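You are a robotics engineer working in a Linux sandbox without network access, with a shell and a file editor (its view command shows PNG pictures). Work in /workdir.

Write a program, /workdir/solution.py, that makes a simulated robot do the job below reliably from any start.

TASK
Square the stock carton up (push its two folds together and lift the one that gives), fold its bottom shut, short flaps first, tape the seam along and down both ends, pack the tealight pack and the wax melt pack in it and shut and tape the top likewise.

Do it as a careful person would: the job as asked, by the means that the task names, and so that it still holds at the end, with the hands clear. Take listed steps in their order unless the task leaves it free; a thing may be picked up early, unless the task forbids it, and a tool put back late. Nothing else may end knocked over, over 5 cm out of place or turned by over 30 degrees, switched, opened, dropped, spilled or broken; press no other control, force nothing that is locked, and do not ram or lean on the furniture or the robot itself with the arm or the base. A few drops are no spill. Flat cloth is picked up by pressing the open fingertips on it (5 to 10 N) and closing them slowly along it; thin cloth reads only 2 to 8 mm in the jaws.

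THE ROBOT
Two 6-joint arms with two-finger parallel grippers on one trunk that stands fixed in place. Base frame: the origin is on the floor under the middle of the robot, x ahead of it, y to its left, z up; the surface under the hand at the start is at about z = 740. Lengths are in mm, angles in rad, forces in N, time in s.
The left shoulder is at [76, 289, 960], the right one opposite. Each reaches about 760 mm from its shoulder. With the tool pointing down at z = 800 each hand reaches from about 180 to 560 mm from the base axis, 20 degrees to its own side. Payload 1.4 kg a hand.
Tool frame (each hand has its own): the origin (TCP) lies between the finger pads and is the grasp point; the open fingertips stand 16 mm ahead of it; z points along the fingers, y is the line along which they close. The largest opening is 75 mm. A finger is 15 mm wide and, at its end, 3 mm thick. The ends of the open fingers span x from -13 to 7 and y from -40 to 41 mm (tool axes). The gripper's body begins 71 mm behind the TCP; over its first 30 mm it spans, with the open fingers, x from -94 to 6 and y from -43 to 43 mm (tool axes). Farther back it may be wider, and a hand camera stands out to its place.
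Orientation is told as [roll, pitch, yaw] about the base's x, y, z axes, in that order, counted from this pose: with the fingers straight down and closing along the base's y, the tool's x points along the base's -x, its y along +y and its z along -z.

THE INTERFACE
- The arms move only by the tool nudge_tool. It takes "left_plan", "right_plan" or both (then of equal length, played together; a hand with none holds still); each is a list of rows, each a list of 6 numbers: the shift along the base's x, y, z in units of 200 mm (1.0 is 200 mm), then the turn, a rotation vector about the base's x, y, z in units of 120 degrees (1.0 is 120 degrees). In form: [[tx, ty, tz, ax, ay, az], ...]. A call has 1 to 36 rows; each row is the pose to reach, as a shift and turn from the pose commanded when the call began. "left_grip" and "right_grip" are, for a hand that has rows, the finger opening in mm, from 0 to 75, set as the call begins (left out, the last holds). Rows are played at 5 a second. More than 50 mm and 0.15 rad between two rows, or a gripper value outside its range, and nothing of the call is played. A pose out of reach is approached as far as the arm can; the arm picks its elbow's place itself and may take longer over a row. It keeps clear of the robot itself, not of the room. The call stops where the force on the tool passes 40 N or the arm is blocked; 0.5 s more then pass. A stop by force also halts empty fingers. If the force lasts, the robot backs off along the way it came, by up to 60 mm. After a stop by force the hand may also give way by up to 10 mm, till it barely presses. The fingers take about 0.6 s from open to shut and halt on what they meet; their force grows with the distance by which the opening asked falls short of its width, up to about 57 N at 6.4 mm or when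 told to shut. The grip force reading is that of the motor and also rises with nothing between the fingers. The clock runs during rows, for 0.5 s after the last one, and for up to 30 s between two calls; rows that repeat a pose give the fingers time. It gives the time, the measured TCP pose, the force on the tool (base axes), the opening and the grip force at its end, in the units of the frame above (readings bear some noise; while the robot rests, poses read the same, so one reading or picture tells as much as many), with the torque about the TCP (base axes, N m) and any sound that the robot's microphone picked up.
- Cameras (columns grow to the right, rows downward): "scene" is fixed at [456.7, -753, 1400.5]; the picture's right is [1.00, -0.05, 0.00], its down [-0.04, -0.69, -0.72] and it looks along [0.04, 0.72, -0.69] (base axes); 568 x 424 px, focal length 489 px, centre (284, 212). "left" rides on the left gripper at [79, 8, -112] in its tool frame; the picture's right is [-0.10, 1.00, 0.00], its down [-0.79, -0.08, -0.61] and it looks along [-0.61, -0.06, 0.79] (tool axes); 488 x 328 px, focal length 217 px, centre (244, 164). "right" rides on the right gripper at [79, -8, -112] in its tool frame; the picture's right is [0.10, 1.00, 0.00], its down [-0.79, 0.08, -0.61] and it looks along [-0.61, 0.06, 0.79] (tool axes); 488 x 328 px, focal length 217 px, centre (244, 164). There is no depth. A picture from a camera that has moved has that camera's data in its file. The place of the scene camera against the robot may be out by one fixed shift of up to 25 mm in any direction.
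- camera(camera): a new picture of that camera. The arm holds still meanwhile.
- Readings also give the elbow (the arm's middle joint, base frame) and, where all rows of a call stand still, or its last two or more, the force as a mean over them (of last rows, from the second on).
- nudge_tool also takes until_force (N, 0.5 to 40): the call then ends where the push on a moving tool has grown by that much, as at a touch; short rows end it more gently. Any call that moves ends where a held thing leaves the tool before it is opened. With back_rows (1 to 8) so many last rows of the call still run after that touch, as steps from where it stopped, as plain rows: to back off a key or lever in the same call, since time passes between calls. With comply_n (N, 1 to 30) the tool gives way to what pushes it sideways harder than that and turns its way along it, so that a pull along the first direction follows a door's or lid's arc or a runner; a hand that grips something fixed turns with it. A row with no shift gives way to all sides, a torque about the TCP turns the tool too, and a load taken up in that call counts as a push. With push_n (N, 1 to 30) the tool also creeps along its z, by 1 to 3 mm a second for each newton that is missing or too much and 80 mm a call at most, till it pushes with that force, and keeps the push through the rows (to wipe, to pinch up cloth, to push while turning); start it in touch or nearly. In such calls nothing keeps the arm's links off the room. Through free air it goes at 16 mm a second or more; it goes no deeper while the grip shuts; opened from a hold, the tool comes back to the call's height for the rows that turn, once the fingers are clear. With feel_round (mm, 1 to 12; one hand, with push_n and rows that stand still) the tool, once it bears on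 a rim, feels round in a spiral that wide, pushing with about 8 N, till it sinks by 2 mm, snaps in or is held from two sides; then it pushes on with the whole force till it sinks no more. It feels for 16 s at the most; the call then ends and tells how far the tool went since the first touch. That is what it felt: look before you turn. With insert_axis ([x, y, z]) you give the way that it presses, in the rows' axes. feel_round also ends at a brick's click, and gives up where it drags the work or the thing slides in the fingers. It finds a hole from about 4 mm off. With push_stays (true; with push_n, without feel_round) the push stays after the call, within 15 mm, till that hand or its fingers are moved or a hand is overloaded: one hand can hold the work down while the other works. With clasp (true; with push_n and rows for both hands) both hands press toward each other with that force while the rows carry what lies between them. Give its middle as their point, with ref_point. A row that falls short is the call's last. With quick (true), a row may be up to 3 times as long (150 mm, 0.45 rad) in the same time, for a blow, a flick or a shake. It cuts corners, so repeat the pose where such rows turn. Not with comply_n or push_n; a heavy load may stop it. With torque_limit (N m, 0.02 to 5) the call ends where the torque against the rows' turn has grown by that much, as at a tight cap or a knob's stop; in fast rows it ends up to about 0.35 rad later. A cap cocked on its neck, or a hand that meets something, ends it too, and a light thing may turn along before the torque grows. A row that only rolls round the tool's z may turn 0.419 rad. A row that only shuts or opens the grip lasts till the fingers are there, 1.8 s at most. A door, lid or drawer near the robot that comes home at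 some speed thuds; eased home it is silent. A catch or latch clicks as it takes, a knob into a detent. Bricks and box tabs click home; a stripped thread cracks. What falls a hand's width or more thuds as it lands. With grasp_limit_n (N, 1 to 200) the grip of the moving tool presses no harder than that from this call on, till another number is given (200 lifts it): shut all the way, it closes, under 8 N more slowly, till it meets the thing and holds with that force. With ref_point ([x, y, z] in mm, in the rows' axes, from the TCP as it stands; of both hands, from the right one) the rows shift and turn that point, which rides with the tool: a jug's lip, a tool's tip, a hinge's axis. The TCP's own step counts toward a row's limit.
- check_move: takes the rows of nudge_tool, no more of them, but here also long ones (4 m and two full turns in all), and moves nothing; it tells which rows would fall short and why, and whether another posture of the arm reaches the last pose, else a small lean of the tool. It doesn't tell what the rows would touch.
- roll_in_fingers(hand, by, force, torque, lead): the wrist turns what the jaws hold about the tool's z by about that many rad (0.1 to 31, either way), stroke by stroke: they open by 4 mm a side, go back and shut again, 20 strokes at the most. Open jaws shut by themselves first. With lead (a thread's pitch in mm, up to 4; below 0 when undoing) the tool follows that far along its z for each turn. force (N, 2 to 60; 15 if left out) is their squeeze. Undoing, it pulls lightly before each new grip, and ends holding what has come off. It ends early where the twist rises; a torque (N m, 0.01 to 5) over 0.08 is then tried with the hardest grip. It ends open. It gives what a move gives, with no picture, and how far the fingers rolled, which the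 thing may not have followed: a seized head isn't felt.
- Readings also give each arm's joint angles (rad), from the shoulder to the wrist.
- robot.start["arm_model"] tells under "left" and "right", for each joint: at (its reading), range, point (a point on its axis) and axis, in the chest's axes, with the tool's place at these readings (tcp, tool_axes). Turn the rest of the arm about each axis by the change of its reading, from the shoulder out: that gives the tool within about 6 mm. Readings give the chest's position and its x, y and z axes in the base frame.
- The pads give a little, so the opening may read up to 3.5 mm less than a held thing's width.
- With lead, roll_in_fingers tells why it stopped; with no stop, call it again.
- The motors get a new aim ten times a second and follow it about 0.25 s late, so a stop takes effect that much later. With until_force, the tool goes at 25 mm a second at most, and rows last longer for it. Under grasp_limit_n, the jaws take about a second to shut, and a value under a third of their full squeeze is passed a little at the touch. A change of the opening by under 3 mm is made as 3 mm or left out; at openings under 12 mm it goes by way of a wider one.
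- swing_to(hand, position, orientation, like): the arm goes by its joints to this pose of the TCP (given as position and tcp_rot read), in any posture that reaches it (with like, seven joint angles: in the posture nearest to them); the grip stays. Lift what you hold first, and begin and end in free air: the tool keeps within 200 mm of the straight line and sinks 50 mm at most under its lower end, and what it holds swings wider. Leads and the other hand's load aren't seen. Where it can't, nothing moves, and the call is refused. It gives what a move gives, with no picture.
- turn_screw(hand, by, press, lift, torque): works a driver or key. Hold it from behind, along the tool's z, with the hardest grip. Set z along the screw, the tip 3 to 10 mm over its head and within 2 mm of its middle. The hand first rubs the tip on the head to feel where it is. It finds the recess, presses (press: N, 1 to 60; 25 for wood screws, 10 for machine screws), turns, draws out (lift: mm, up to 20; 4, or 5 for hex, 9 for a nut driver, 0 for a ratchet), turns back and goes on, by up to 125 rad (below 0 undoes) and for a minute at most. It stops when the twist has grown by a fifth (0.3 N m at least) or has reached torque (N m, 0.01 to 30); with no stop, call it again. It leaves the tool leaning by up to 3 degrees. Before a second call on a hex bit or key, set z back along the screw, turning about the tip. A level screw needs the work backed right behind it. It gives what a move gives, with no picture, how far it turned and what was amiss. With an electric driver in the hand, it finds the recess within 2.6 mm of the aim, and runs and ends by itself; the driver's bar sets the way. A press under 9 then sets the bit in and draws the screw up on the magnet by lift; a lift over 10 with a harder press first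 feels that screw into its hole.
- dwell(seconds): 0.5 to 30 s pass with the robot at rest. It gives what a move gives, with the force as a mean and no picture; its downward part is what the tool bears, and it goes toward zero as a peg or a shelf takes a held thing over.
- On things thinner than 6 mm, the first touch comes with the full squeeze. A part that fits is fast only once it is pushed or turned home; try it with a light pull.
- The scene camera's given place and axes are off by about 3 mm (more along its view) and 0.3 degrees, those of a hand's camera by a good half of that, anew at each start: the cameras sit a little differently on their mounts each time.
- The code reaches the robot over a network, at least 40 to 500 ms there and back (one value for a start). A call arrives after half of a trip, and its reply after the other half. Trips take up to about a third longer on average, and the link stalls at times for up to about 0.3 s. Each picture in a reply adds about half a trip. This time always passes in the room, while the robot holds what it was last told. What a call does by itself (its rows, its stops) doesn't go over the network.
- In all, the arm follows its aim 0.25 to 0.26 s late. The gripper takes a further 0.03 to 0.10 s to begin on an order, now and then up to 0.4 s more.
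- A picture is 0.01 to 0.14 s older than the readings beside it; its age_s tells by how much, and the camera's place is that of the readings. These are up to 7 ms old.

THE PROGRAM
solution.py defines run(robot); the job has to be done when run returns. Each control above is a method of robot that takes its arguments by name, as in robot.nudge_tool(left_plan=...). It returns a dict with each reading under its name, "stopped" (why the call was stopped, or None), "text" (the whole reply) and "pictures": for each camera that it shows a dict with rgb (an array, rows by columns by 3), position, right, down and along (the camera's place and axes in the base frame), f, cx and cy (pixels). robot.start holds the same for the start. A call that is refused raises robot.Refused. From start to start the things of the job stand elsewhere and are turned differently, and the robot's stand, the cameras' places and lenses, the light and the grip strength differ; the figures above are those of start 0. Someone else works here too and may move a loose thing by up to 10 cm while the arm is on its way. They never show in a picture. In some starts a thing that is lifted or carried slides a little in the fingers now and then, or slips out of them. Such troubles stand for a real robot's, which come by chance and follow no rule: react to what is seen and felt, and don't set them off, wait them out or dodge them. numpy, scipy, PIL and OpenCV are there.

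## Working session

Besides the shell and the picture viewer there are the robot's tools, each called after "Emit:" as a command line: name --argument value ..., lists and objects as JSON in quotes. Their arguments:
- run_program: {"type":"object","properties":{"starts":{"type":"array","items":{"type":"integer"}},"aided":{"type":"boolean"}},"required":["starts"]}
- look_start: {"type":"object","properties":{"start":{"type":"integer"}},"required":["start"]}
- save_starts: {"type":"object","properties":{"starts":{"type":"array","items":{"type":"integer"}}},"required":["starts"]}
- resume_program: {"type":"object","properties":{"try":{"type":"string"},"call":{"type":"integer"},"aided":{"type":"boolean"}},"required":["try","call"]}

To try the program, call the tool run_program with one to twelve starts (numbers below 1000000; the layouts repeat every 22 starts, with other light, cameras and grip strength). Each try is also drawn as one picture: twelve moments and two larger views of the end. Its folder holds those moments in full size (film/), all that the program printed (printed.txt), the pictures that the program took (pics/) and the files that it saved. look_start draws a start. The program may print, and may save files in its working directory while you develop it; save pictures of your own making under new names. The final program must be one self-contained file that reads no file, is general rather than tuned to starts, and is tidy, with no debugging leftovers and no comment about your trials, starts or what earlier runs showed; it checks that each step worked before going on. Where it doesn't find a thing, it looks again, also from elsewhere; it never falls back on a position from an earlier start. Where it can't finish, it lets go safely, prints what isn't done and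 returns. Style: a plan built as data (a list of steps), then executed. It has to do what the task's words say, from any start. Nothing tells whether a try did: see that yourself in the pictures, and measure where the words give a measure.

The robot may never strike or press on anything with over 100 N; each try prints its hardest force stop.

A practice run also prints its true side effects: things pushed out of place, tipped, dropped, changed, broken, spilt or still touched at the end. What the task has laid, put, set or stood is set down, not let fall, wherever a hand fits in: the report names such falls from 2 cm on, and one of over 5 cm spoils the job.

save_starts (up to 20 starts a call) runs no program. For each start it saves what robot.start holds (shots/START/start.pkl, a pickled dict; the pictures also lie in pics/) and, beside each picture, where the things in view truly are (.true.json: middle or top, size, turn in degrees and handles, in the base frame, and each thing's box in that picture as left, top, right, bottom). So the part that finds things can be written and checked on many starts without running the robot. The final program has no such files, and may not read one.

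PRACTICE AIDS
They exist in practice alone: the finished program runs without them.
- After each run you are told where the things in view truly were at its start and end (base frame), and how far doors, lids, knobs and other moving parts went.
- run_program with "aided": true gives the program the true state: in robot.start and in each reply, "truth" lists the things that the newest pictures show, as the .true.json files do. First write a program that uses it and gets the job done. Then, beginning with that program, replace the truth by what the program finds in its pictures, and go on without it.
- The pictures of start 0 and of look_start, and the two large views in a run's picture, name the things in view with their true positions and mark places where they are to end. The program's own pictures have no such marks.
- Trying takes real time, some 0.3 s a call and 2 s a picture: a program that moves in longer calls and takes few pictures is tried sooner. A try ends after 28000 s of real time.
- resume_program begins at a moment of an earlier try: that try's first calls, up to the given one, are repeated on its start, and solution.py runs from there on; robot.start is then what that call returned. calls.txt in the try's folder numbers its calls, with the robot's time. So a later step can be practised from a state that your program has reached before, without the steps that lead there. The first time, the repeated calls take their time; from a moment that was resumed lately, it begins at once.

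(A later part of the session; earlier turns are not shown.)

```bash
cd /workdir && cat src/b_see.py src/c_things.py src/i_plan.py
```

```text
# ---------------------------------------------------------------- seeing

HIDDEN, DARK, PALE, FLOOR, CARD, ORANGE, YELLOW, TEAL, BLUE = range(9)
CORNERS = np.array(list(itertools.product((-1, 1), repeat=3)), float)
FINGER = [(5, 16, 3), (-7, 16, 3), (-92, -65, 26), (-92, -78, 26), (7, -78, 26)]  # x, z, thickness
CALIBRATION_SPREAD = np.tile([0.7, 0.5, 0.6, 1.5, 2.0, 2.5, 2.0, 2.0, 2.0], 2)   # joints, then the camera's mount
GOOD_FIT = 0.7


def block(centre, a, b, c):
    """Corners of a block with these half edges."""
    return centre + CORNERS @ np.array([a, b, c])


def chroma(rgb):
    """Log ratios red to green and green to blue, and the brightness, all against the table's white."""
    image = cv2.GaussianBlur(rgb, (0, 0), 0.8) + 4
    red, green, blue = np.log(image).transpose(2, 0, 1)
    a, b, light = red - green, green - blue, image[..., 1]
    white = (abs(a - 0.04) < 0.07) & (abs(b - 0.06) < 0.08) & (light > 0.6 * np.percentile(light, 98))
    if white.sum() < 1000:
        return a - 0.04, b - 0.06, light / 200
    return a - np.median(a[white]), b - np.median(b[white]), light / np.percentile(light[white], 70)


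def colour_classes(a, b, light):
    classes = np.full(a.shape, DARK, np.uint8)
    classes[(abs(a) < 0.15) & (abs(b) < 0.17) & (light > 0.42)] = PALE
    classes[(a > 0.2) & (b < 0.8 * a)] = FLOOR
    classes[(a > 0.08) & (b > 0.15) & (b >= 0.8 * a)] = CARD
    classes[(a > 0.33) & (b > 0.55)] = ORANGE
    classes[(a > 0.05) & (b > 0.6) & (b > 2.7 * a)] = YELLOW
    classes[(a < -0.25) & (abs(b) < 0.17)] = TEAL
    classes[(a < -0.15) & (b < -0.17)] = BLUE
    return classes


class View:
    """A hand camera's picture, sorted into colour classes, and where it was taken from."""

    def __init__(self, hand, picture, read_pose, opening, calibration):
        self.hand, self.rgb = hand, np.asarray(picture["rgb"], np.float32)
        self.focal, self.middle = picture["f"], vec(picture["cx"], picture["cy"]) - 0.5
        self.joints = inverse(hand, read_pose)[0]
        self.mount = read_pose[1].T @ (vec(*picture["position"]) - read_pose[0])
        self.mount_axes = read_pose[1].T @ np.column_stack([picture["right"], picture["down"], picture["along"]])
        self.place(calibration)
        self.redness, yellowness, self.light = chroma(self.rgb)
        self.classes = colour_classes(self.redness, yellowness, self.light)
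        own = [np.array([(x, s * (opening / 2 + k * t), z) for x, z, t in FINGER for k in (0, 1)]) for s in (-1, 1)]
        own.append(block(vec(-44, 0, -86), 50 * X, 43 * Y, 15 * Z))
        fingers = cv2.dilate(self.outline([part @ self.pose[1].T + self.pose[0] for part in own]), np.ones((5, 5)))
        self.classes[(fingers > 0) & (self.classes <= PALE)] = HIDDEN

    def place(self, calibration):
        """Sets the camera's place from the arm's joint offsets (degrees) and the shift of its mount."""
        self.pose, points, axes = chain(self.hand, self.joints + np.radians(calibration[:6]))
        p, R = self.pose
        self.centre, self.axes, self.wrist = p + R @ (self.mount + calibration[6:]), R @ self.mount_axes, points[-1]
        levers = np.block([[axes.T, np.zeros((3, 3))], [np.radians(np.cross(axes, self.wrist - points)).T, R]])
        self.levers = np.hstack([levers * (self.hand == hand) for hand in HANDS])

    def project(self, points, error=None):
        """Pixels of points; error is the camera's turn about the wrist (degrees) and its shift."""
        if error is not None:
            points = (points - self.wrist - error[3:]) @ spin(np.radians(error[:3])) + self.wrist
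        local = (points - self.centre) @ self.axes
        return self.middle + self.focal * local[..., :2] / np.maximum(local[..., 2:], 5)

    def outline(self, parts, error=None):
        mask = np.zeros(self.rgb.shape[:2], np.uint8)
        for part in parts:
            hull = cv2.convexHull(np.round(self.project(part, error) * 8).astype(np.int32))
            cv2.fillConvexPoly(mask, hull, 1, shift=3)
        return mask

    @staticmethod
    def sample(image, pixels, how=cv2.INTER_NEAREST):
        return cv2.remap(image, pixels.astype(np.float32), None, how, borderValue=0)

    def evidence(self, own, ground):
        """1 where a pixel has a thing's colour, -1 where it has that of the ground, else 0."""
        return np.isin(self.classes, own).astype(np.float32) - np.isin(self.classes, ground)

    def match_edges(self, own, ground, parts, error, reach):
        """Pairs points on the outline of convex parts with the nearest edge between their colours and the ground.

        Gives the points (as two corners and a share), their normals, the edges' pixels and how many points show.
        """
        corners = self.project(np.vstack(parts), error)
        pairs, share, start = [], [], 0
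        for part in parts:
            hull = start + cv2.convexHull(corners[start:start + len(part)].astype(np.float32), returnPoints=False)[:, 0]
            for pair in zip(hull, np.roll(hull, -1)):
                n = min(round(norm(corners[pair[1]] - corners[pair[0]]) / 5), 80)
                pairs += [pair] * n
                share += [(k + 0.5) / n for k in range(n)]
            start += len(part)
        pairs, share = np.array(pairs or [(0, 1)]), np.array(share or [0.5])[:, None]
        sides = corners[pairs[:, 1]] - corners[pairs[:, 0]]
        points = corners[pairs[:, 0]] + share * sides
        normals = sides[:, ::-1] * vec(1, -1) / (np.linalg.norm(sides, axis=1, keepdims=True) + 1e-9)

        def across(image, middles, steps, how=cv2.INTER_NEAREST):
            return self.sample(image, middles[:, None] + normals[:, None] * steps[:, None], how)

        outer = ~across(self.outline(parts, error), points, vec(2, 4)).any(1)
        shows = outer & (across(self.classes, points, vec(-3, 3)) > DARK).all(1)
        classes = across(self.classes, points, np.arange(-reach - 4, reach + 5))
        inside, outside, n = np.isin(classes, own), np.isin(classes, ground), 2 * reach + 1
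        score = sum(inside[:, k:k + n] * 1.0 + outside[:, 8 - k:8 - k + n] for k in range(4))
        best = np.argmax(score - 1.5 * abs(np.arange(n) - reach) / reach, 1)
        found = outer & (score[np.arange(len(best)), best] >= 6)
        rough = points + normals * (best - reach)[:, None]
        profile = across(self.rgb, rough, np.arange(-3, 4), cv2.INTER_LINEAR)
        contrast = profile[:, :1] - profile[:, -1:]
        mix = ((profile - profile[:, -1:]) * contrast).sum(2) / ((contrast ** 2).sum(2) + 1)
        edges = rough + normals * (np.clip(mix, 0, 1).sum(1, keepdims=True) - 3.5)
        return pairs[found], share[found], normals[found], edges[found], (shows | found).sum()


def fit(views, model, guess, spread, calibrate=False, reaches=(24, 16, 10, 6, 4, 4)):
    """Fits model(values) -> [(own colours, ground colours, convex parts)] to the outlines in the views.

    Gives the values, followed by corrections to the arms' calibration if asked for,
    and the share of the outline that agrees with the pictures.
    """
    n = len(guess)
    spread = np.r_[spread, CALIBRATION_SPREAD if calibrate else []]
    m = len(spread)
    spread = np.r_[spread, np.tile(np.repeat([0.5, 1.5], 3), len(views))]
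    prior = np.r_[guess, np.zeros(len(spread) - n)]

    def error(x, k):
        return x[m + 6 * k:m + 6 * k + 6] + (views[k].levers @ x[n:m] if calibrate else 0)

    def misfit(x):
        corners = [np.vstack(group[2]) for group in model(x[:n])]
        out = []
        for k, index, (pairs, share, normals, edges, _) in matches:
            ends = views[k].project(corners[index], error(x, k))[pairs]
            out.append(((ends[:, 0] * (1 - share) + ends[:, 1] * share - edges) * normals).sum(1))
        return np.concatenate(out)

    x = prior
    for reach in reaches:
        matches = [(k, index, view.match_edges(*group, error(x, k), reach))
                   for k, view in enumerate(views) for index, group in enumerate(model(x[:n]))]
        r = misfit(x)
        slopes = np.column_stack([(misfit(x + 0.01 * change) - r) / 0.01 for change in np.diag(spread)])
        step, scale = np.zeros(len(x)), reach / 4
        for _ in range(6):
            weighted = slopes.T / (1 + ((r + slopes @ step) / scale) ** 2) / (2 * scale) ** 2
            step = -np.linalg.solve(weighted @ slopes + np.eye(len(x)), weighted @ r + (x - prior) / spread)
        x = x + step * spread
    return x[:m], (abs(misfit(x)) < 2).sum() / max(sum(match[2][-1] for match in matches), 15)


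def search(views, model, rest, period, pitch):
    """The few likeliest values [x, y, yaw, *rest] of a model, anywhere on the table."""
    places = np.array([(x, y, 0) for x in np.arange(220, 860, pitch) for y in np.arange(-780, 560, pitch)], float)
    images = [[view.evidence(*group[:2]) for view in views] for group in model(np.r_[0, 0, 0, rest])]
    best = []
    for yaw in np.arange(-period / 2, period / 2, 15):
        score = np.zeros(len(places))
        for (_, _, parts), evidence in zip(model(np.r_[0, 0, yaw, rest]), images):
            points = np.vstack([0.75 * part + 0.25 * part.mean(0) for part in parts])
            points = places[:, None] + points[::1 + 2 * (len(points) > 40)]
            score += sum(view.sample(image, view.project(points)).mean(1) for view, image in zip(views, evidence))
        best.append((score.max(), np.r_[places[score.argmax(), :2], yaw, rest]))
    return [values for _, values in sorted(best, key=lambda entry: -entry[0])[:4]]


def locate(views, model, guess, spread, period=180, pitch=20, calibrate=False):
    """Fits a model near the guess (x is None: no guess), or wherever it fits best; gives values and agreement."""
    fits = [] if guess[0] is None else [fit(views, model, guess, spread, calibrate)]
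    if not fits or fits[0][1] < 0.8:
        fits += [fit(views, model, start, spread, calibrate) for start in search(views, model, guess[3:], period, pitch)]
    return max(fits, key=lambda result: result[1] + 0.12 * (result is fits[0]))


# ---------------------------------------------------------------- the things

GROUND = (PALE, FLOOR)
CARD_THICK, FLAP = 3.5, 80.0
HALF_LONG, HALF_WIDE = 110.0, 80.0     # inside
SHORT_HINGE, LONG_HINGE = 47.0, 51.0   # from the carton's middle
OPEN, SHUT = (0, 0, 0, 0), (90, 90, 90, 90)
FLAT = 88.0                            # the skew of the flat carton


def carton_parts(skew, upper, lower):
    """Walls and flaps with x along the carton, y across it and z toward the upper flaps.

    Flap angles count inward from open, in the order +x, -x, +y, -y.
    """
    wide, out, t = vec(sin(skew), cos(skew), 0), vec(cos(skew), -sin(skew), 0), CARD_THICK / 2
    walls = [(s * HALF_LONG * X, s * out, HALF_WIDE * wide, SHORT_HINGE) for s in (1, -1)]
    walls += [(s * HALF_WIDE * wide, s * Y, HALF_LONG * X, LONG_HINGE) for s in (1, -1)]
    parts = []
    for (inner, outward, along, hinge), *angles in zip(walls, upper, lower):
        parts.append(block(inner + t * outward, along, t * outward, hinge * Z))
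        for end, angle in zip((Z, -Z), angles):
            a, b = cos(angle) * end - sin(angle) * outward, sin(angle) * end + cos(angle) * outward
            parts.append(block(inner + hinge * end + FLAP / 2 * a + t * b, 0.985 * along, FLAP / 2 * a, t * b))
    return parts


class Carton:
    """The carton on the table, standing or lying with its upper flaps toward the robot.

    At yaw 0 it runs from right to left; its upper flaps then come as left, right, near, far.
    """

    def __init__(self, values, standing, lower):
        self.values, self.standing, self.lower = np.array(values, float), standing, lower
        self.yaw, self.skew, self.flaps = self.values[2], self.values[3], self.values[4:]
        self.along = rot(Z, self.yaw) @ Y
        self.away = np.cross(self.along, Z)
        up = Z if standing else -self.away
        axes = np.column_stack([self.along, np.cross(up, self.along), up])
        parts = np.array(carton_parts(self.skew, self.flaps, lower)) @ axes.T
        base = parts if standing else parts[::3]
        self.centre = vec(*self.values[:2], TABLE - base[..., 2].min())
        self.parts = list(parts + self.centre)
        self.top = self.centre + (LONG_HINGE + CARD_THICK) * Z

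    def model(self, values):
        return [((CARD, ORANGE), GROUND, Carton(values, self.standing, self.lower).parts)]

    def changed(self, place=None, yaw=None, skew=None, flaps=None, standing=None, lower=None):
        """The carton as it should be after a step."""
        def pick(new, old):
            return old if new is None else new
        values = np.r_[pick(place, self.centre)[:2], pick(yaw, self.yaw), pick(skew, self.skew), pick(flaps, self.flaps)]
        return Carton(values, pick(standing, self.standing), pick(lower, self.lower))


def read_flaps(views, carton):
    """The upper flaps' angles that best fill the carton's outline; flaps that don't show keep theirs."""
    evidence = [view.evidence((CARD, ORANGE), GROUND) for view in views]
    flaps = carton.flaps.copy()

    def score(index, angle):
        parts = carton.changed(flaps=np.where(np.arange(4) == index, angle, flaps)).parts
        return sum(image[view.outline(parts) > 0].sum() for view, image in zip(views, evidence))

    for index in (2, 3, 0, 1):
        flaps[index] = max([flaps[index], *range(-15, 91, 15)],
                           key=lambda angle: score(index, angle) - 6 * abs(angle - carton.flaps[index]))
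    return flaps


def find_carton(views, expected):
    """The carton as the views show it, and how well it agrees with them."""
    spread = vec(30, 30, 15, 1 if expected.skew > 80 else 8, *[8 if expected.standing else 1] * 4)
    values, agreement = locate(views, expected.model, expected.values, spread)
    if expected.standing:
        values[4:] = read_flaps(views, Carton(values, True, expected.lower))
        values, agreement = fit(views, expected.model, values, spread, reaches=(12, 8, 4, 4))
    return Carton(values, expected.standing, expected.lower), agreement


def slot_darkness(views, carton):
    """How dark the flat carton is where the slots of its upper layer lie if it is the way round that it is given."""
    spots = np.array([[carton.centre + (30 + a) * carton.along + f * carton.away + 4 * Z for a in np.arange(-8, 9.0)]
                      for f in (-115, -100, -85, -70, 70, 85, 100, 115)])
    dips = []
    for view in views:
        pixels = view.project(spots)
        light, classes = view.sample(view.light, pixels, cv2.INTER_LINEAR), view.sample(view.classes, pixels)
        dips += [1 - row.min() / row.max() for row, kinds in zip(light, classes) if kinds[0] == kinds[-1] == CARD]
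    return np.mean(dips or [0])


def find_table_edge(views):
    """How far ahead of the robot the table's near edge lies."""
    xs = np.arange(170, 520, 4.0)
    spots = np.array([[(x, y, TABLE) for y in np.arange(-450, 450, 10.0)] for x in xs])
    classes = np.hstack([view.sample(view.classes, view.project(spots)) for view in views])
    balance = (classes == FLOOR).sum(1) - (classes == PALE).sum(1).astype(float)
    return xs[np.argmax(np.cumsum(balance))]


def tape_on(views, spots, sideways, facing):
    """Which of these spots, on a face of the carton, are redder than the card to both sides of them."""
    samples = spots[:, None] + sideways * vec(-52, -9, 9, 52)[:, None]
    taped = np.zeros(len(spots), bool)
    for view in views:
        if unit(view.centre - spots.mean(0)) @ facing > 0.15:
            red = view.sample(view.redness, view.project(samples))
            taped |= red[:, 1:3].min(1) > np.maximum(red[:, ::3].max(1), 0.1) + 0.055
    return taped


def tape_cover(views, carton):
    """The taped share of the seam and of the stretch down each end."""
    seam = carton.top + np.linspace(-100, 100, 21)[:, None] * carton.along
    shares = [tape_on(views, seam, carton.away, Z).mean()]
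    for side in (1, -1):
        end = carton.top + side * (HALF_LONG + CARD_THICK) * carton.along - np.linspace(12, 40, 8)[:, None] * Z
        shares.append(tape_on(views, end, carton.away, side * carton.along).mean())
    return shares


class Pack:
    """A pack by its colour and size, lying at values = (x, y, heading of its length)."""

    def __init__(self, name, colour, size):
        self.name, self.colour, self.size = name, colour, vec(*size)
        self.values, self.floor = [None] * 3, TABLE

    @property
    def centre(self):
        return vec(*self.values[:2], self.floor + self.size[2] / 2)

    @property
    def axis(self):
        return rot(Z, self.values[2]) @ X

    def model(self, values):
        body = block(vec(*values[:2], self.floor + self.size[2] / 2), *(rot(Z, values[2]) * self.size / 2).T)
        return [((self.colour,), (PALE, FLOOR, CARD), [body])]

    def find(self, views):
        values, agreement = locate(views, self.model, self.values, vec(30, 30, 30), pitch=15)
        if agreement > 0.55:
            self.values = values
        return agreement > 0.55

    def distance(self, point):
        """How far a point lies from the pack, seen from above."""
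        offset = point - self.centre
        beyond = abs(vec(offset @ self.axis, offset @ np.cross(Z, self.axis))) - self.size[:2] / 2
        return norm(np.maximum(beyond, 0))


# The tape gun lies on its side: x runs from the handle to the roller, z across the tape.
GUN_MIDDLE, GUN_WEIGHT, HANDLE_WIDTH = TABLE + 29, 3.9, 20.0
ROLLER, ROLLER_RADIUS = vec(141.5, -50.5, 0), 12.0
GUN_GRIP, GUN_MASS = vec(-55, -17, -7), vec(15, -17, -7)
RING = np.array([(cos(a), sin(a), 0) for a in range(0, 360, 18)])
ROLL = np.vstack([vec(37, 9.5, z) + 53 * RING for z in (-26, 24.5)])
CORE = vec(37, 9.5, 24) + 37 * RING
HANDLE = block(vec(-87, -17.5, 0), 65 * X, 9.5 * Y, 15 * Z)


def gun_lying(values):
    return vec(*values[:2], GUN_MIDDLE), rot(Z, values[2])


def gun_model(values):
    p, R = gun_lying(values)
    return [((BLUE,), GROUND, [HANDLE @ R.T + p]), ((BLUE,), (ORANGE, CARD), [CORE @ R.T + p]),
            ((ORANGE, CARD), GROUND, [ROLL @ R.T + p])]


PLAN = [
    ("find the things", Job.survey),
    ("set the packs aside", Job.set_packs_aside),
    ("slide the flat carton into place", Job.slide_flat),
    ("lay the tape gun ready", Job.ready_gun),
    ("square the carton up", Job.square_up),
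    ("stand it bottom up", Job.stand_up, 460, -60),
    ("fold the bottom's short flaps", Job.fold_bottom_short_flaps),
    ("fold the bottom's long flaps", Job.fold_long_flaps),
    ("tape the bottom", Job.seal, 475, -75, 56),
    ("lay the carton on its side", Job.lay_down),
    ("stand it on its bottom", Job.stand_up, 450, 85),
    ("spread the top's short flaps", Job.spread_short_flaps),
    ("pack the tealight pack", Job.put_in, "tealight", 31),
    ("pack the wax melt pack", Job.put_in, "wax melt", -29),
    ("fold the top's short flaps", Job.fold_top_short_flaps),
    ("fold the top's long flaps", Job.fold_long_flaps),
    ("tape the top", Job.seal, 488, -5, 56),
    ("put the tape gun back", Job.return_gun),
]
ATTEMPTS = 3


def attempt(step, job, *arguments):
    """Runs a step; gives what went wrong, or None."""
    try:
        step(job, *arguments)
    except (Trouble, job.arms.robot.Refused) as trouble:
        return str(trouble)
    return None


def carry_out(job, name, step, *arguments):
    """Tries a step till it has worked, and after each failure sees how things stand; tells whether it did."""
    for _ in range(ATTEMPTS):
        trouble = attempt(step, job, *arguments)
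        if trouble is None:
            return True
        print(f"Could not {name}: {trouble}")
        if all(attempt(Job.back_off, job) for _ in range(ATTEMPTS)):
            return False
        if job.carton is not None:
            attempt(Job.see_carton, job)
    attempt(Job.return_gun, job)
    return False


def run(robot):
    job = Job(robot)
    for index, entry in enumerate(PLAN):
        if not carry_out(job, *entry):
            print("Not done:", "; ".join(name for name, *_ in PLAN[index:]))
            break
    if job.set_down is None:
        attempt(Job.clear_hands, job)
```

```bash
cd /workdir && cat src/y_truth.py src/z_dev.py lg.sh last.sh tp.sh dry2.py dm.py
```

```text
def true_carton(things):
    T={t['name'].replace('stock carton ',''):t for t in things}
    al=[T[n]['now'] for n in('left wall','right wall') if n in T]+[180-T[n]['now'] for n in('back wall',) if n in T]
    a=al[0] if al else 88; up=[T.get(f'{k} top flap',{}).get('now') for k in('right','left','front','back')]; lo=[T.get(f'{k} bottom flap',{}).get('now') for k in('right','left','front','back')]
    parts=carton_parts(a-90,[x or 0 for x in up],[x or 0 for x in lo]); P=[];Q=[]
    for i,k in enumerate(('right','left','front','back')):
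        for j,nm in enumerate(('stock carton' if k=='front' else k+' wall',k+' top flap',k+' bottom flap')):
            if nm in T: P.append(parts[3*i+j].mean(0));Q.append(T[nm]['centre'])
    if len(P)<3: return None
    P=np.array(P);Q=np.array(Q,float)
    if np.linalg.svd(P-P.mean(0))[1][1]<30: return None
    R=Rotation.align_vectors(Q-Q.mean(0),P-P.mean(0))[0].as_matrix(); c=Q.mean(0)-R@P.mean(0)
    return dict(c=c,R=R,a=a,up=up,lo=lo,parts=[p@R.T+c for p in parts],err=np.abs(P@R.T+c-Q).max(),yaw=wrap(heading(R[:,0])+90))


# ================= dev harness
import pickle, sys, time, re, builtins, traceback, os
np.set_printoptions(precision=1,suppress=True,linewidth=200)
_out=open('out.txt','w'); _log=[]; _states={}; _calls=[0]; _truth={}; _job=[None]; _rows=[]
def say(*a): _out.write(' '.join(str(x) for x in a)+'\n'); _out.flush()
def print(*a): say('PRINT',*a); builtins.print(*a)
def I(v): return '('+','.join('%.0f'%x for x in v)+')'
def where():
    f=sys._getframe(2)
    while f and (f.f_code.co_name in('go','travel','grip','settle','watch','roll','shut','_go','look','_look','along_top','<listcomp>')): f=f.f_back
    return f'{f.f_code.co_name}:{f.f_lineno}'
class Counted:
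    def __init__(s,r): s.r=r; s.start=r.start; s.Refused=r.Refused
    def __getattr__(s,k):
        def call(**a):
            _calls[0]+=1; r=getattr(s.r,k)(**a)
            if k=='camera': s.pic=r
            return r
        return call
def extra(s,w):
    T={t['name']:t for t in s.reply.get('truth') or []}; j=_job[0]
    if not T or not j.carton or not j.carton.standing: return ''
    C=true_carton(list(T.values())); o=''
    if w.startswith(('draw_tape','carry_back')):
        c=j.carton; A=np.column_stack([c.along,c.away,Z]); p,R=gun_in_hand(s.pose(RIGHT)); x=A.T@R[:,0]
        o=f" read{I(A.T@(p+R@ROLLER-c.top))}{np.degrees(np.arctan2(-x[0],-x[2])):.0f}"; g=T.get('blue tape gun')
        if g and C:
            t=c.changed(place=C['c'],yaw=wrap(C['yaw'],180)); A=np.column_stack([t.along,t.away,Z]); d=A.T@(vec(*g['centre'])-g['handles'][0])
            lean=np.degrees(np.arctan2(-d[0],-d[2]))-10.8; R=gun_standing(0*X,X,lean)[1]; r=A.T@(vec(*g['centre'])-C['c']-54.5*Z)+R@ROLLER
            o+=f" true{I(r)}{lean:.0f} tilt{g['tilt']}"
    if C and w.startswith(('draw_tape','hold_down','crease','fold_top','fold_long','leave','push_short','put_in')):
        f=lambda v:'/'.join('-' if x is None else '%.0f'%x for x in v)
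        o+=f" box{I(C['c'][:2])}{wrap(C['yaw'],180):.0f} a{C['a']:.0f} {f(C['up'] if C['R'][2,2]>0 else C['lo'])}"
    return o
_go0=Arms.go
def _go(s,paths,*a,**k):
    w=where()
    for h,p in paths.items():
        m=min(inverse(h,x)[1] for x in (p if isinstance(p,list) else [p]))
        if m<0: say('  !! reach',w,h,'%.2f'%m,[np.round(inverse(h,x)[0],2).tolist() for x in (p if isinstance(p,list) else [p]) if inverse(h,x)[1]==m][:1])
    s.where=w
    try: return _go0(s,paths,*a,**k)
    finally:
        o=f"{w} c{_calls[0]} t{s.reply['time_s']:.0f}"
        for h in paths: o+=f" |{h[0].upper()}{I(s.pose(h)[0])} e{I(s.pose(h)[0]-s.aim[h][0])} F{I(s.reply[h+'_force'])} w{s.opening(h):.1f}/{s.squeeze(h):.0f}"
        try: o+=extra(s,w)
        except Exception as e: o+=' ?'+repr(e)[:40]
        say('  .',o,' '.join(l[:170] for l in s.reply['text'].split('\n') if not re.match(r'(left_|right_|time_s|chest|left joints|right joints|stops so far)',l)))
Arms.go=_go
_look0=Arms.look
def _look(s,*hands):
    out=[]; w=where(); _truth.clear()
    for h in hands:
        out+=_look0(s,h); r=s.robot.pic
        for t in r.get('truth') or []: _truth[t['name']]=t
        p=dict(r['pictures'][h]); p['rgb']=cv2.imencode('.png',np.asarray(p['rgb'],np.uint8))[1]
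        _log.append(dict(cam=h,where=w,call=_calls[0],pic=p,read=s.reading(h),w=s.opening(h),cal=s.calibration[h].copy(),truth=r.get('truth')))
    return out
if not os.environ.get('DRY'): Arms.look=_look
def truth_line():
    C=true_carton(list(_truth.values())) if _truth else None
    if C is None: return ''
    f=lambda v:'/'.join('-' if x is None else '%.0f'%x for x in v)
    return f"TRUE {I(C['c'])} yaw {C['yaw']:.0f} up {I(100*C['R'][:,2])} a {C['a']:.0f} top {f(C['up'])} bot {f(C['lo'])}"
_fc0=find_carton
def find_carton(views,expected):
    c,q=_fc0(views,expected)
    say(f" carton #{len(_log)-1} {sys._getframe(1).f_code.co_name[:4]} q{q:.2f} {I(c.centre)} yaw {c.yaw:.0f} skew {c.skew:.0f} {I(c.flaps)}",truth_line()); return c,q
_pf0=Pack.find
def _pf(s,views):
    v,q=locate(views,s.model,s.values,vec(30,30,30),pitch=15); ok=_pf0(s,views); t=_truth.get(s.name)
    say(f" {s.name} #{len(_log)-1} q{q:.2f} {I(v)}",t and f"TRUE {I(t['centre'])} {t['yaw']} tilt {t['tilt']}"); return ok
if not os.environ.get('DRY'): Pack.find=_pf
_fg0=Job.find_gun
def _fg(s,views):
    v,q=locate(views,gun_model,[None]*3 if s.gun is None else s.gun,vec(30,30,15),360,15); t=_truth.get('blue tape gun')
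    say(f" gun #{len(_log)-1} q{q:.2f} {I(v)}",t and f"TRUE {I(t['centre'])} {t['yaw']} tilt {t['tilt']}"); return _fg0(s,views)
if not os.environ.get('DRY'): Job.find_gun=_fg
_tc0=tape_cover
def tape_cover(views,carton):
    r=_tc0(views,carton); say(' tape',np.round(r,2).tolist(),[(n,{k:v for k,v in t.items() if k not in('name','box')}) for n,t in _truth.items() if 'tape' in n and 'gun' not in n]); return [1,1,1] if TRUST_TAPE else r
def dump(j):
    a=j.arms; c=j.carton
    return pickle.dumps(dict(arms={k:getattr(a,k) for k in('calibration','slack','sent','aim','adrift')},reply={k:v for k,v in a.reply.items() if k not in('pictures','truth')},job={k:getattr(j,k) for k in('gun','gun_home','edge')},
        packs={n:dict(p.__dict__) for n,p in j.packs.items()},carton=c and (c.values,c.standing,c.lower),calls=_calls[0]))
def load(j,b):
    d=pickle.loads(b); j.arms.__dict__.update(d['arms']); j.__dict__.update(d['job']); j.carton=Carton(*d['carton']); j.arms.reply=d['reply']; _calls[0]=d['calls']
    for n,p in j.packs.items(): p.__dict__.update(d['packs'][n])
def save(): pickle.dump(_log,open('log.pkl','wb')); pickle.dump(_states,open('states.pkl','wb'))
def wrapped(i,name,step):
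    def f(job,*a):
        if RESUME and _job[0] is None: load(job,pickle.load(open(f'/workdir/runs/{RESUME[0]}/states.pkl','rb'))[RESUME[1]])
        _job[0]=job; _states.setdefault(i,dump(job)); save()
        say(f"== {i} {name} call {_calls[0]} t{job.arms.reply['time_s']:.0f} real {time.time()-_t0:.0f} cpu {time.process_time():.0f}")
        step(job,*a)
        if i==0:
            say(' cal',job.arms.calibration,'edge',job.edge); T={t['name']:t for e in _log for t in e['truth'] or []}
            if T:
                C=true_carton(list(T.values())); say(' err carton',I(job.carton.centre-C['c']),'%.1f'%wrap(job.carton.yaw-C['yaw']),*[(I(v[:2]-vec(*T[n]['centre'][:2])),round(float(wrap(v[2]-T[n]['yaw'],180)),1)) for n,v in [(p.name,p.values) for p in job.packs.values()]+[('blue tape gun',job.gun)] if n in T])
    return f
_run0=run; _t0=time.time()
def run(robot):
    steps=[(n,wrapped(i,n,s),*a) for i,(n,s,*a) in enumerate(PLAN)]
    PLAN[:]=steps[RESUME[1] if RESUME else 0:LAST+1]
    try: _run0(Counted(robot))
    except Exception: say(traceback.format_exc()); raise
    finally:
        if _job[0]: _states.setdefault(LAST+1,dump(_job[0]))
        save(); say('== end call',_calls[0],'real %.0f'%(time.time()-_t0))
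RESUME=None; LAST=99; TRUST_TAPE=True
#!/bin/bash
# lg.sh RUNDIR : compact log without moves
grep -E -v '^  \. .*w[0-9.]+/[0-9]+ .*$' /workdir/runs/$1*/out.txt | sed -E 's/ up \([^)]*\)//; s/skew //; s/yaw //g; s/ real.*//' | grep -v ' conf ' | cut -c1-${2:-150}; grep -h -E 'stopped|!!' /workdir/runs/$1*/out.txt | cut -c1-260
#!/bin/bash
# last.sh START [v] : log of the newest run of that start (v: with moves)
d=$(ls -d /workdir/runs/*_start${1:-*} | sort | tail -1); echo $d
if [ "$2" = v ]; then cat $d/out.txt; else grep -E -v '^  \. .*w[0-9.]+/[0-9]+ (heard: (rip|, )*)?$' $d/out.txt; fi | cut -c1-230
#!/bin/bash
# tape log of newest run of a start
/workdir/last.sh "$1" v >/dev/null; d=$(ls -d /workdir/runs/*_start$1 | sort | tail -1); grep -E 'read\(|^ tape|PRINT' $d/out.txt | sed -E 's/^  \. [a-z_]+:[0-9]+ //; s/ t[0-9]+ //; s/\|L[^|]*w[0-9.]+\/[0-9]+//; s/\|R\([^)]*\)//; s/heard: //' | cut -c1-170
"""dry2.py LAYOUT... : kinematic dry run: reach, arm-arm, hand-table, hand-carton on travel"""
import sys,os,pickle,json
os.environ['DRY']='1'; os.makedirs('/tmp/dry',exist_ok=True); os.chdir('/tmp/dry')
SRC=''.join(open('/workdir/src/'+f).read() for f in sorted(os.listdir('/workdir/src')) if f[0]<'z' and f.endswith('.py'))
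exec(SRC.replace('origin += (at','_ = (at').replace('origin[2] +=','_ =').replace('trim[:] +=','_ =').replace('if at[2] < -4','if 1'))
def seg(a,b,n): return np.linspace(vec(*a),vec(*b),n)
def parts(h,pose,w):
    p,R=pose; P={}
    poly=[(5,16),(-7,16),(-30,-18),(-55,-45),(-92,-65),(-92,-78),(7,-78),(5,16)]
    e=np.vstack([seg(a,b,5) for a,b in zip(poly,poly[1:])]); th=np.interp(e[:,1],[-70,16],[20,3])
    q=np.vstack([np.c_[e[:,0],s*(w/2+k*th),e[:,1]] for k in(0,1) for s in(1,-1)]); P['fing']=(q[q[:,2]<0]@R.T+p,0); P['tip']=(q[q[:,2]>=0]@R.T+p,0)
    P['body']=(np.array([(x,y,z) for x in np.linspace(-94,6,4) for y in np.linspace(-43,43,4) for z in(-71,-101)])@R.T+p,0)
    cy=8*SIDE[h]; P['rod']=(seg((-20,0,-115),(85,cy,-118),8)@R.T+p,6); P['cam']=(vec(85,cy,-118)[None]@R.T+p,17)
    P['wrist']=(seg((-44,0,-110),(-44,0,-166),3)@R.T+p,32)
    J=chain(h,inverse(h,pose)[0])[1]; P['motor']=(seg(J[3],J[4],3),38); P['fore']=(seg(J[2],J[3],10),28)
    return P
def to_block(q,B):
    c=B.mean(0); A=np.array([B[4]-B[0],B[2]-B[0],B[1]-B[0]])/2; s=np.linalg.norm(A,axis=1); d=np.abs((q-c)@(A/s[:,None]).T)-s
    return (np.linalg.norm(np.maximum(d,0),axis=1)+np.minimum(d.max(1),0)).min()
def apart(A,B):
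    f=lambda P:(np.vstack([q for q,r in P.values()]),np.concatenate([[r]*len(q) for q,r in P.values()]))
    (a,ra),(b,rb)=f(A),f(B); return (np.linalg.norm(a[:,None]-b[None],axis=2)-ra[:,None]-rb[None]).min()
class Fake:
    class Refused(Exception): pass
    def __init__(s,i): s.start=pickle.load(open(f'/workdir/shots/{i}/start.pkl','rb')); s.s=dict(s.start,text=''); s.n=0; s.rows=0
    def nudge_tool(s,**a):
        s.s=dict(s.s); s.n+=1
        for h in HANDS:
            if h+'_plan' in a:
                r=vec(*a[h+'_plan'][-1]); R=spin(r[3:]*np.radians(120))@Rotation.from_euler('xyz',s.s[h+'_tcp_rot']).as_matrix()
                s.s[h+'_position']=list(vec(*s.s[h+'_position'])+r[:3]*200); s.s[h+'_tcp_rot']=list(Rotation.from_matrix(R).as_euler('xyz')); n=len(a[h+'_plan'])
                if h+'_grip' in a: s.s[h+'_grip_width']=a[h+'_grip']
        s.rows+=n; return s.s
    def swing_to(s,**k): return s.s
    def dwell(s,**k): return s.s
def require(*a): pass
Arms.look=lambda s,*h:[]
Pack.find=lambda s,v:True
Job.find_gun=lambda s,v:True
find_carton0=find_carton
def find_carton(v,e): return e,1
def tape_cover(*a): return [1]
FRICTION=LOAD_FRICTION=SAG=np.zeros(6)
go0=Arms.go; seen={}
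def go(s,paths,step=30,turn=0.1,grip=None,*a,**k):
    f=sys._getframe(1); trav=False
    while f.f_code.co_name in('go','travel','grip','settle','watch','roll','shut','along_top','see_carton','see_pack'): trav|=f.f_code.co_name=='travel'; f=f.f_back
    w=f'{f.f_code.co_name}:'+SRC.split('\n')[f.f_lineno-1].strip()[:60]
    P={h:p if isinstance(p,list) else [p] for h,p in paths.items()}
    keys=[{h:p[min(i,len(p)-1)] for h,p in P.items()} for i in range(max(map(len,P.values())))]
    bad={}
    def note(k,v,lim):
        if v<lim: bad[k]=min(bad.get(k,1e9),v)
    for row in filled([{h:s.aim[h] for h in P}]+keys,30,0.15):
        H={}
        for h in HANDS:
            pose=row.get(h,s.aim[h]); q,m=inverse(h,pose); H[h]=parts(h,pose,s.opening(h))
            if h not in row: continue
            j=np.argmin(np.r_[q-LIMITS[:,0],LIMITS[:,1]-q]); note(f'{h[0]} reach'+('span' if min((q-LIMITS[:,0]).min(),(LIMITS[:,1]-q).min())>m else f'q{j%6}{"-+"[j//6]}'),100*m,3)
            for n,(q,r) in H[h].items():
                if n not in('tip','fing'): note(f'{h[0]} {n}-table',q[:,2].min()-r-740,8)
                note(f'{h[0]} {n}-platform',np.maximum(q[:,0]-170,q[:,2]-880).min()-r,15)
                if trav and J.carton is not None and f.f_code.co_name not in('survey',):
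                    c=EXP[0] or J.carton; note(f'{h[0]} {n}-carton',min(to_block(q,B) for B in c.parts)-r,12)
                if trav:
                    for p in J.packs.values():
                        if p.values[0] is not None and not J.set_down: note(f'{h[0]} {n}-{p.name[:3]}',to_block(q,p.model(p.values)[0][2][0])-r,8)
        note("arms",apart(*H.values()),int(os.environ.get("GAP",62)))
    if bad:
        o=f"{STEP[0]:2d} {w} {({k:round(float(v)) for k,v in bad.items()})}"; key=(STEP[0],w,tuple(bad))
        if key not in seen: print(LAY,o)
        seen[key]=1
    return go0(s,paths,step,turn,grip,*a,**k)
Arms.go=go; EXP=[None]; STEP=[0]
sc0=Job.see_carton
def sc(s,*e,**k):
    EXP[0]=e[0] if e else None; r=sc0(s,*e,**k); EXP[0]=None; return r
Job.see_carton=sc
EDGE={4:380,12:380,8:230,15:230,17:230,18:230}
last=int(os.environ.get('LAST',99))
for LAY in map(int,sys.argv[1:]):
    T={t['name']:t for c in('scene','left','right') for t in json.load(open(f'/workdir/shots/{LAY}/pics/000_{c}.true.json'))['things']}
    F=Fake(LAY); J=Job(F); C=true_carton(list(T.values())); STEP[0]=0
    J.arms.travel({h:within_reach(h,raised(J.arms.aim[h],30)) for h in HANDS})
    for spots in SURVEY: J.arms.travel({h:lookout(h,vec(*sp,TABLE),o) for h,(sp,o) in spots.items()})
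    J.carton=Carton([*C['c'][:2],C['yaw'],FLAT,*OPEN],False,OPEN); J.edge=EDGE.get(LAY,280); g=T.get('blue tape gun',dict(centre=(502,-541),yaw=10)); J.gun=vec(*g['centre'][:2],g['yaw'])
    for p in J.packs.values(): p.values=vec(*T[p.name]['centre'][:2],T[p.name]['yaw'])
    for STEP[0],(n,s,*a) in list(enumerate(PLAN))[1:last+1]: s(J,*a)
    if last==99: J.clear_hands(); print(LAY,'calls',F.n,'rows',F.rows)
import sys; sys.argv=sys.argv[:1]+[]
exec(open('/workdir/dry2.py').read())
def near(A,B): return min((round(float(np.linalg.norm(q[:,None]-p[None],axis=2).min()-r-s)),a,b) for a,(q,r) in A.items() for b,(p,s) in B.items())
def cart(x,y,yaw,lower=OPEN,flaps=SHUT): return Carton([x,y,yaw,0,*flaps],True,lower)
def gunat(c,al,h,lean): return gun_standing(c.top+al*c.along+h*Z,c.along,lean)
```

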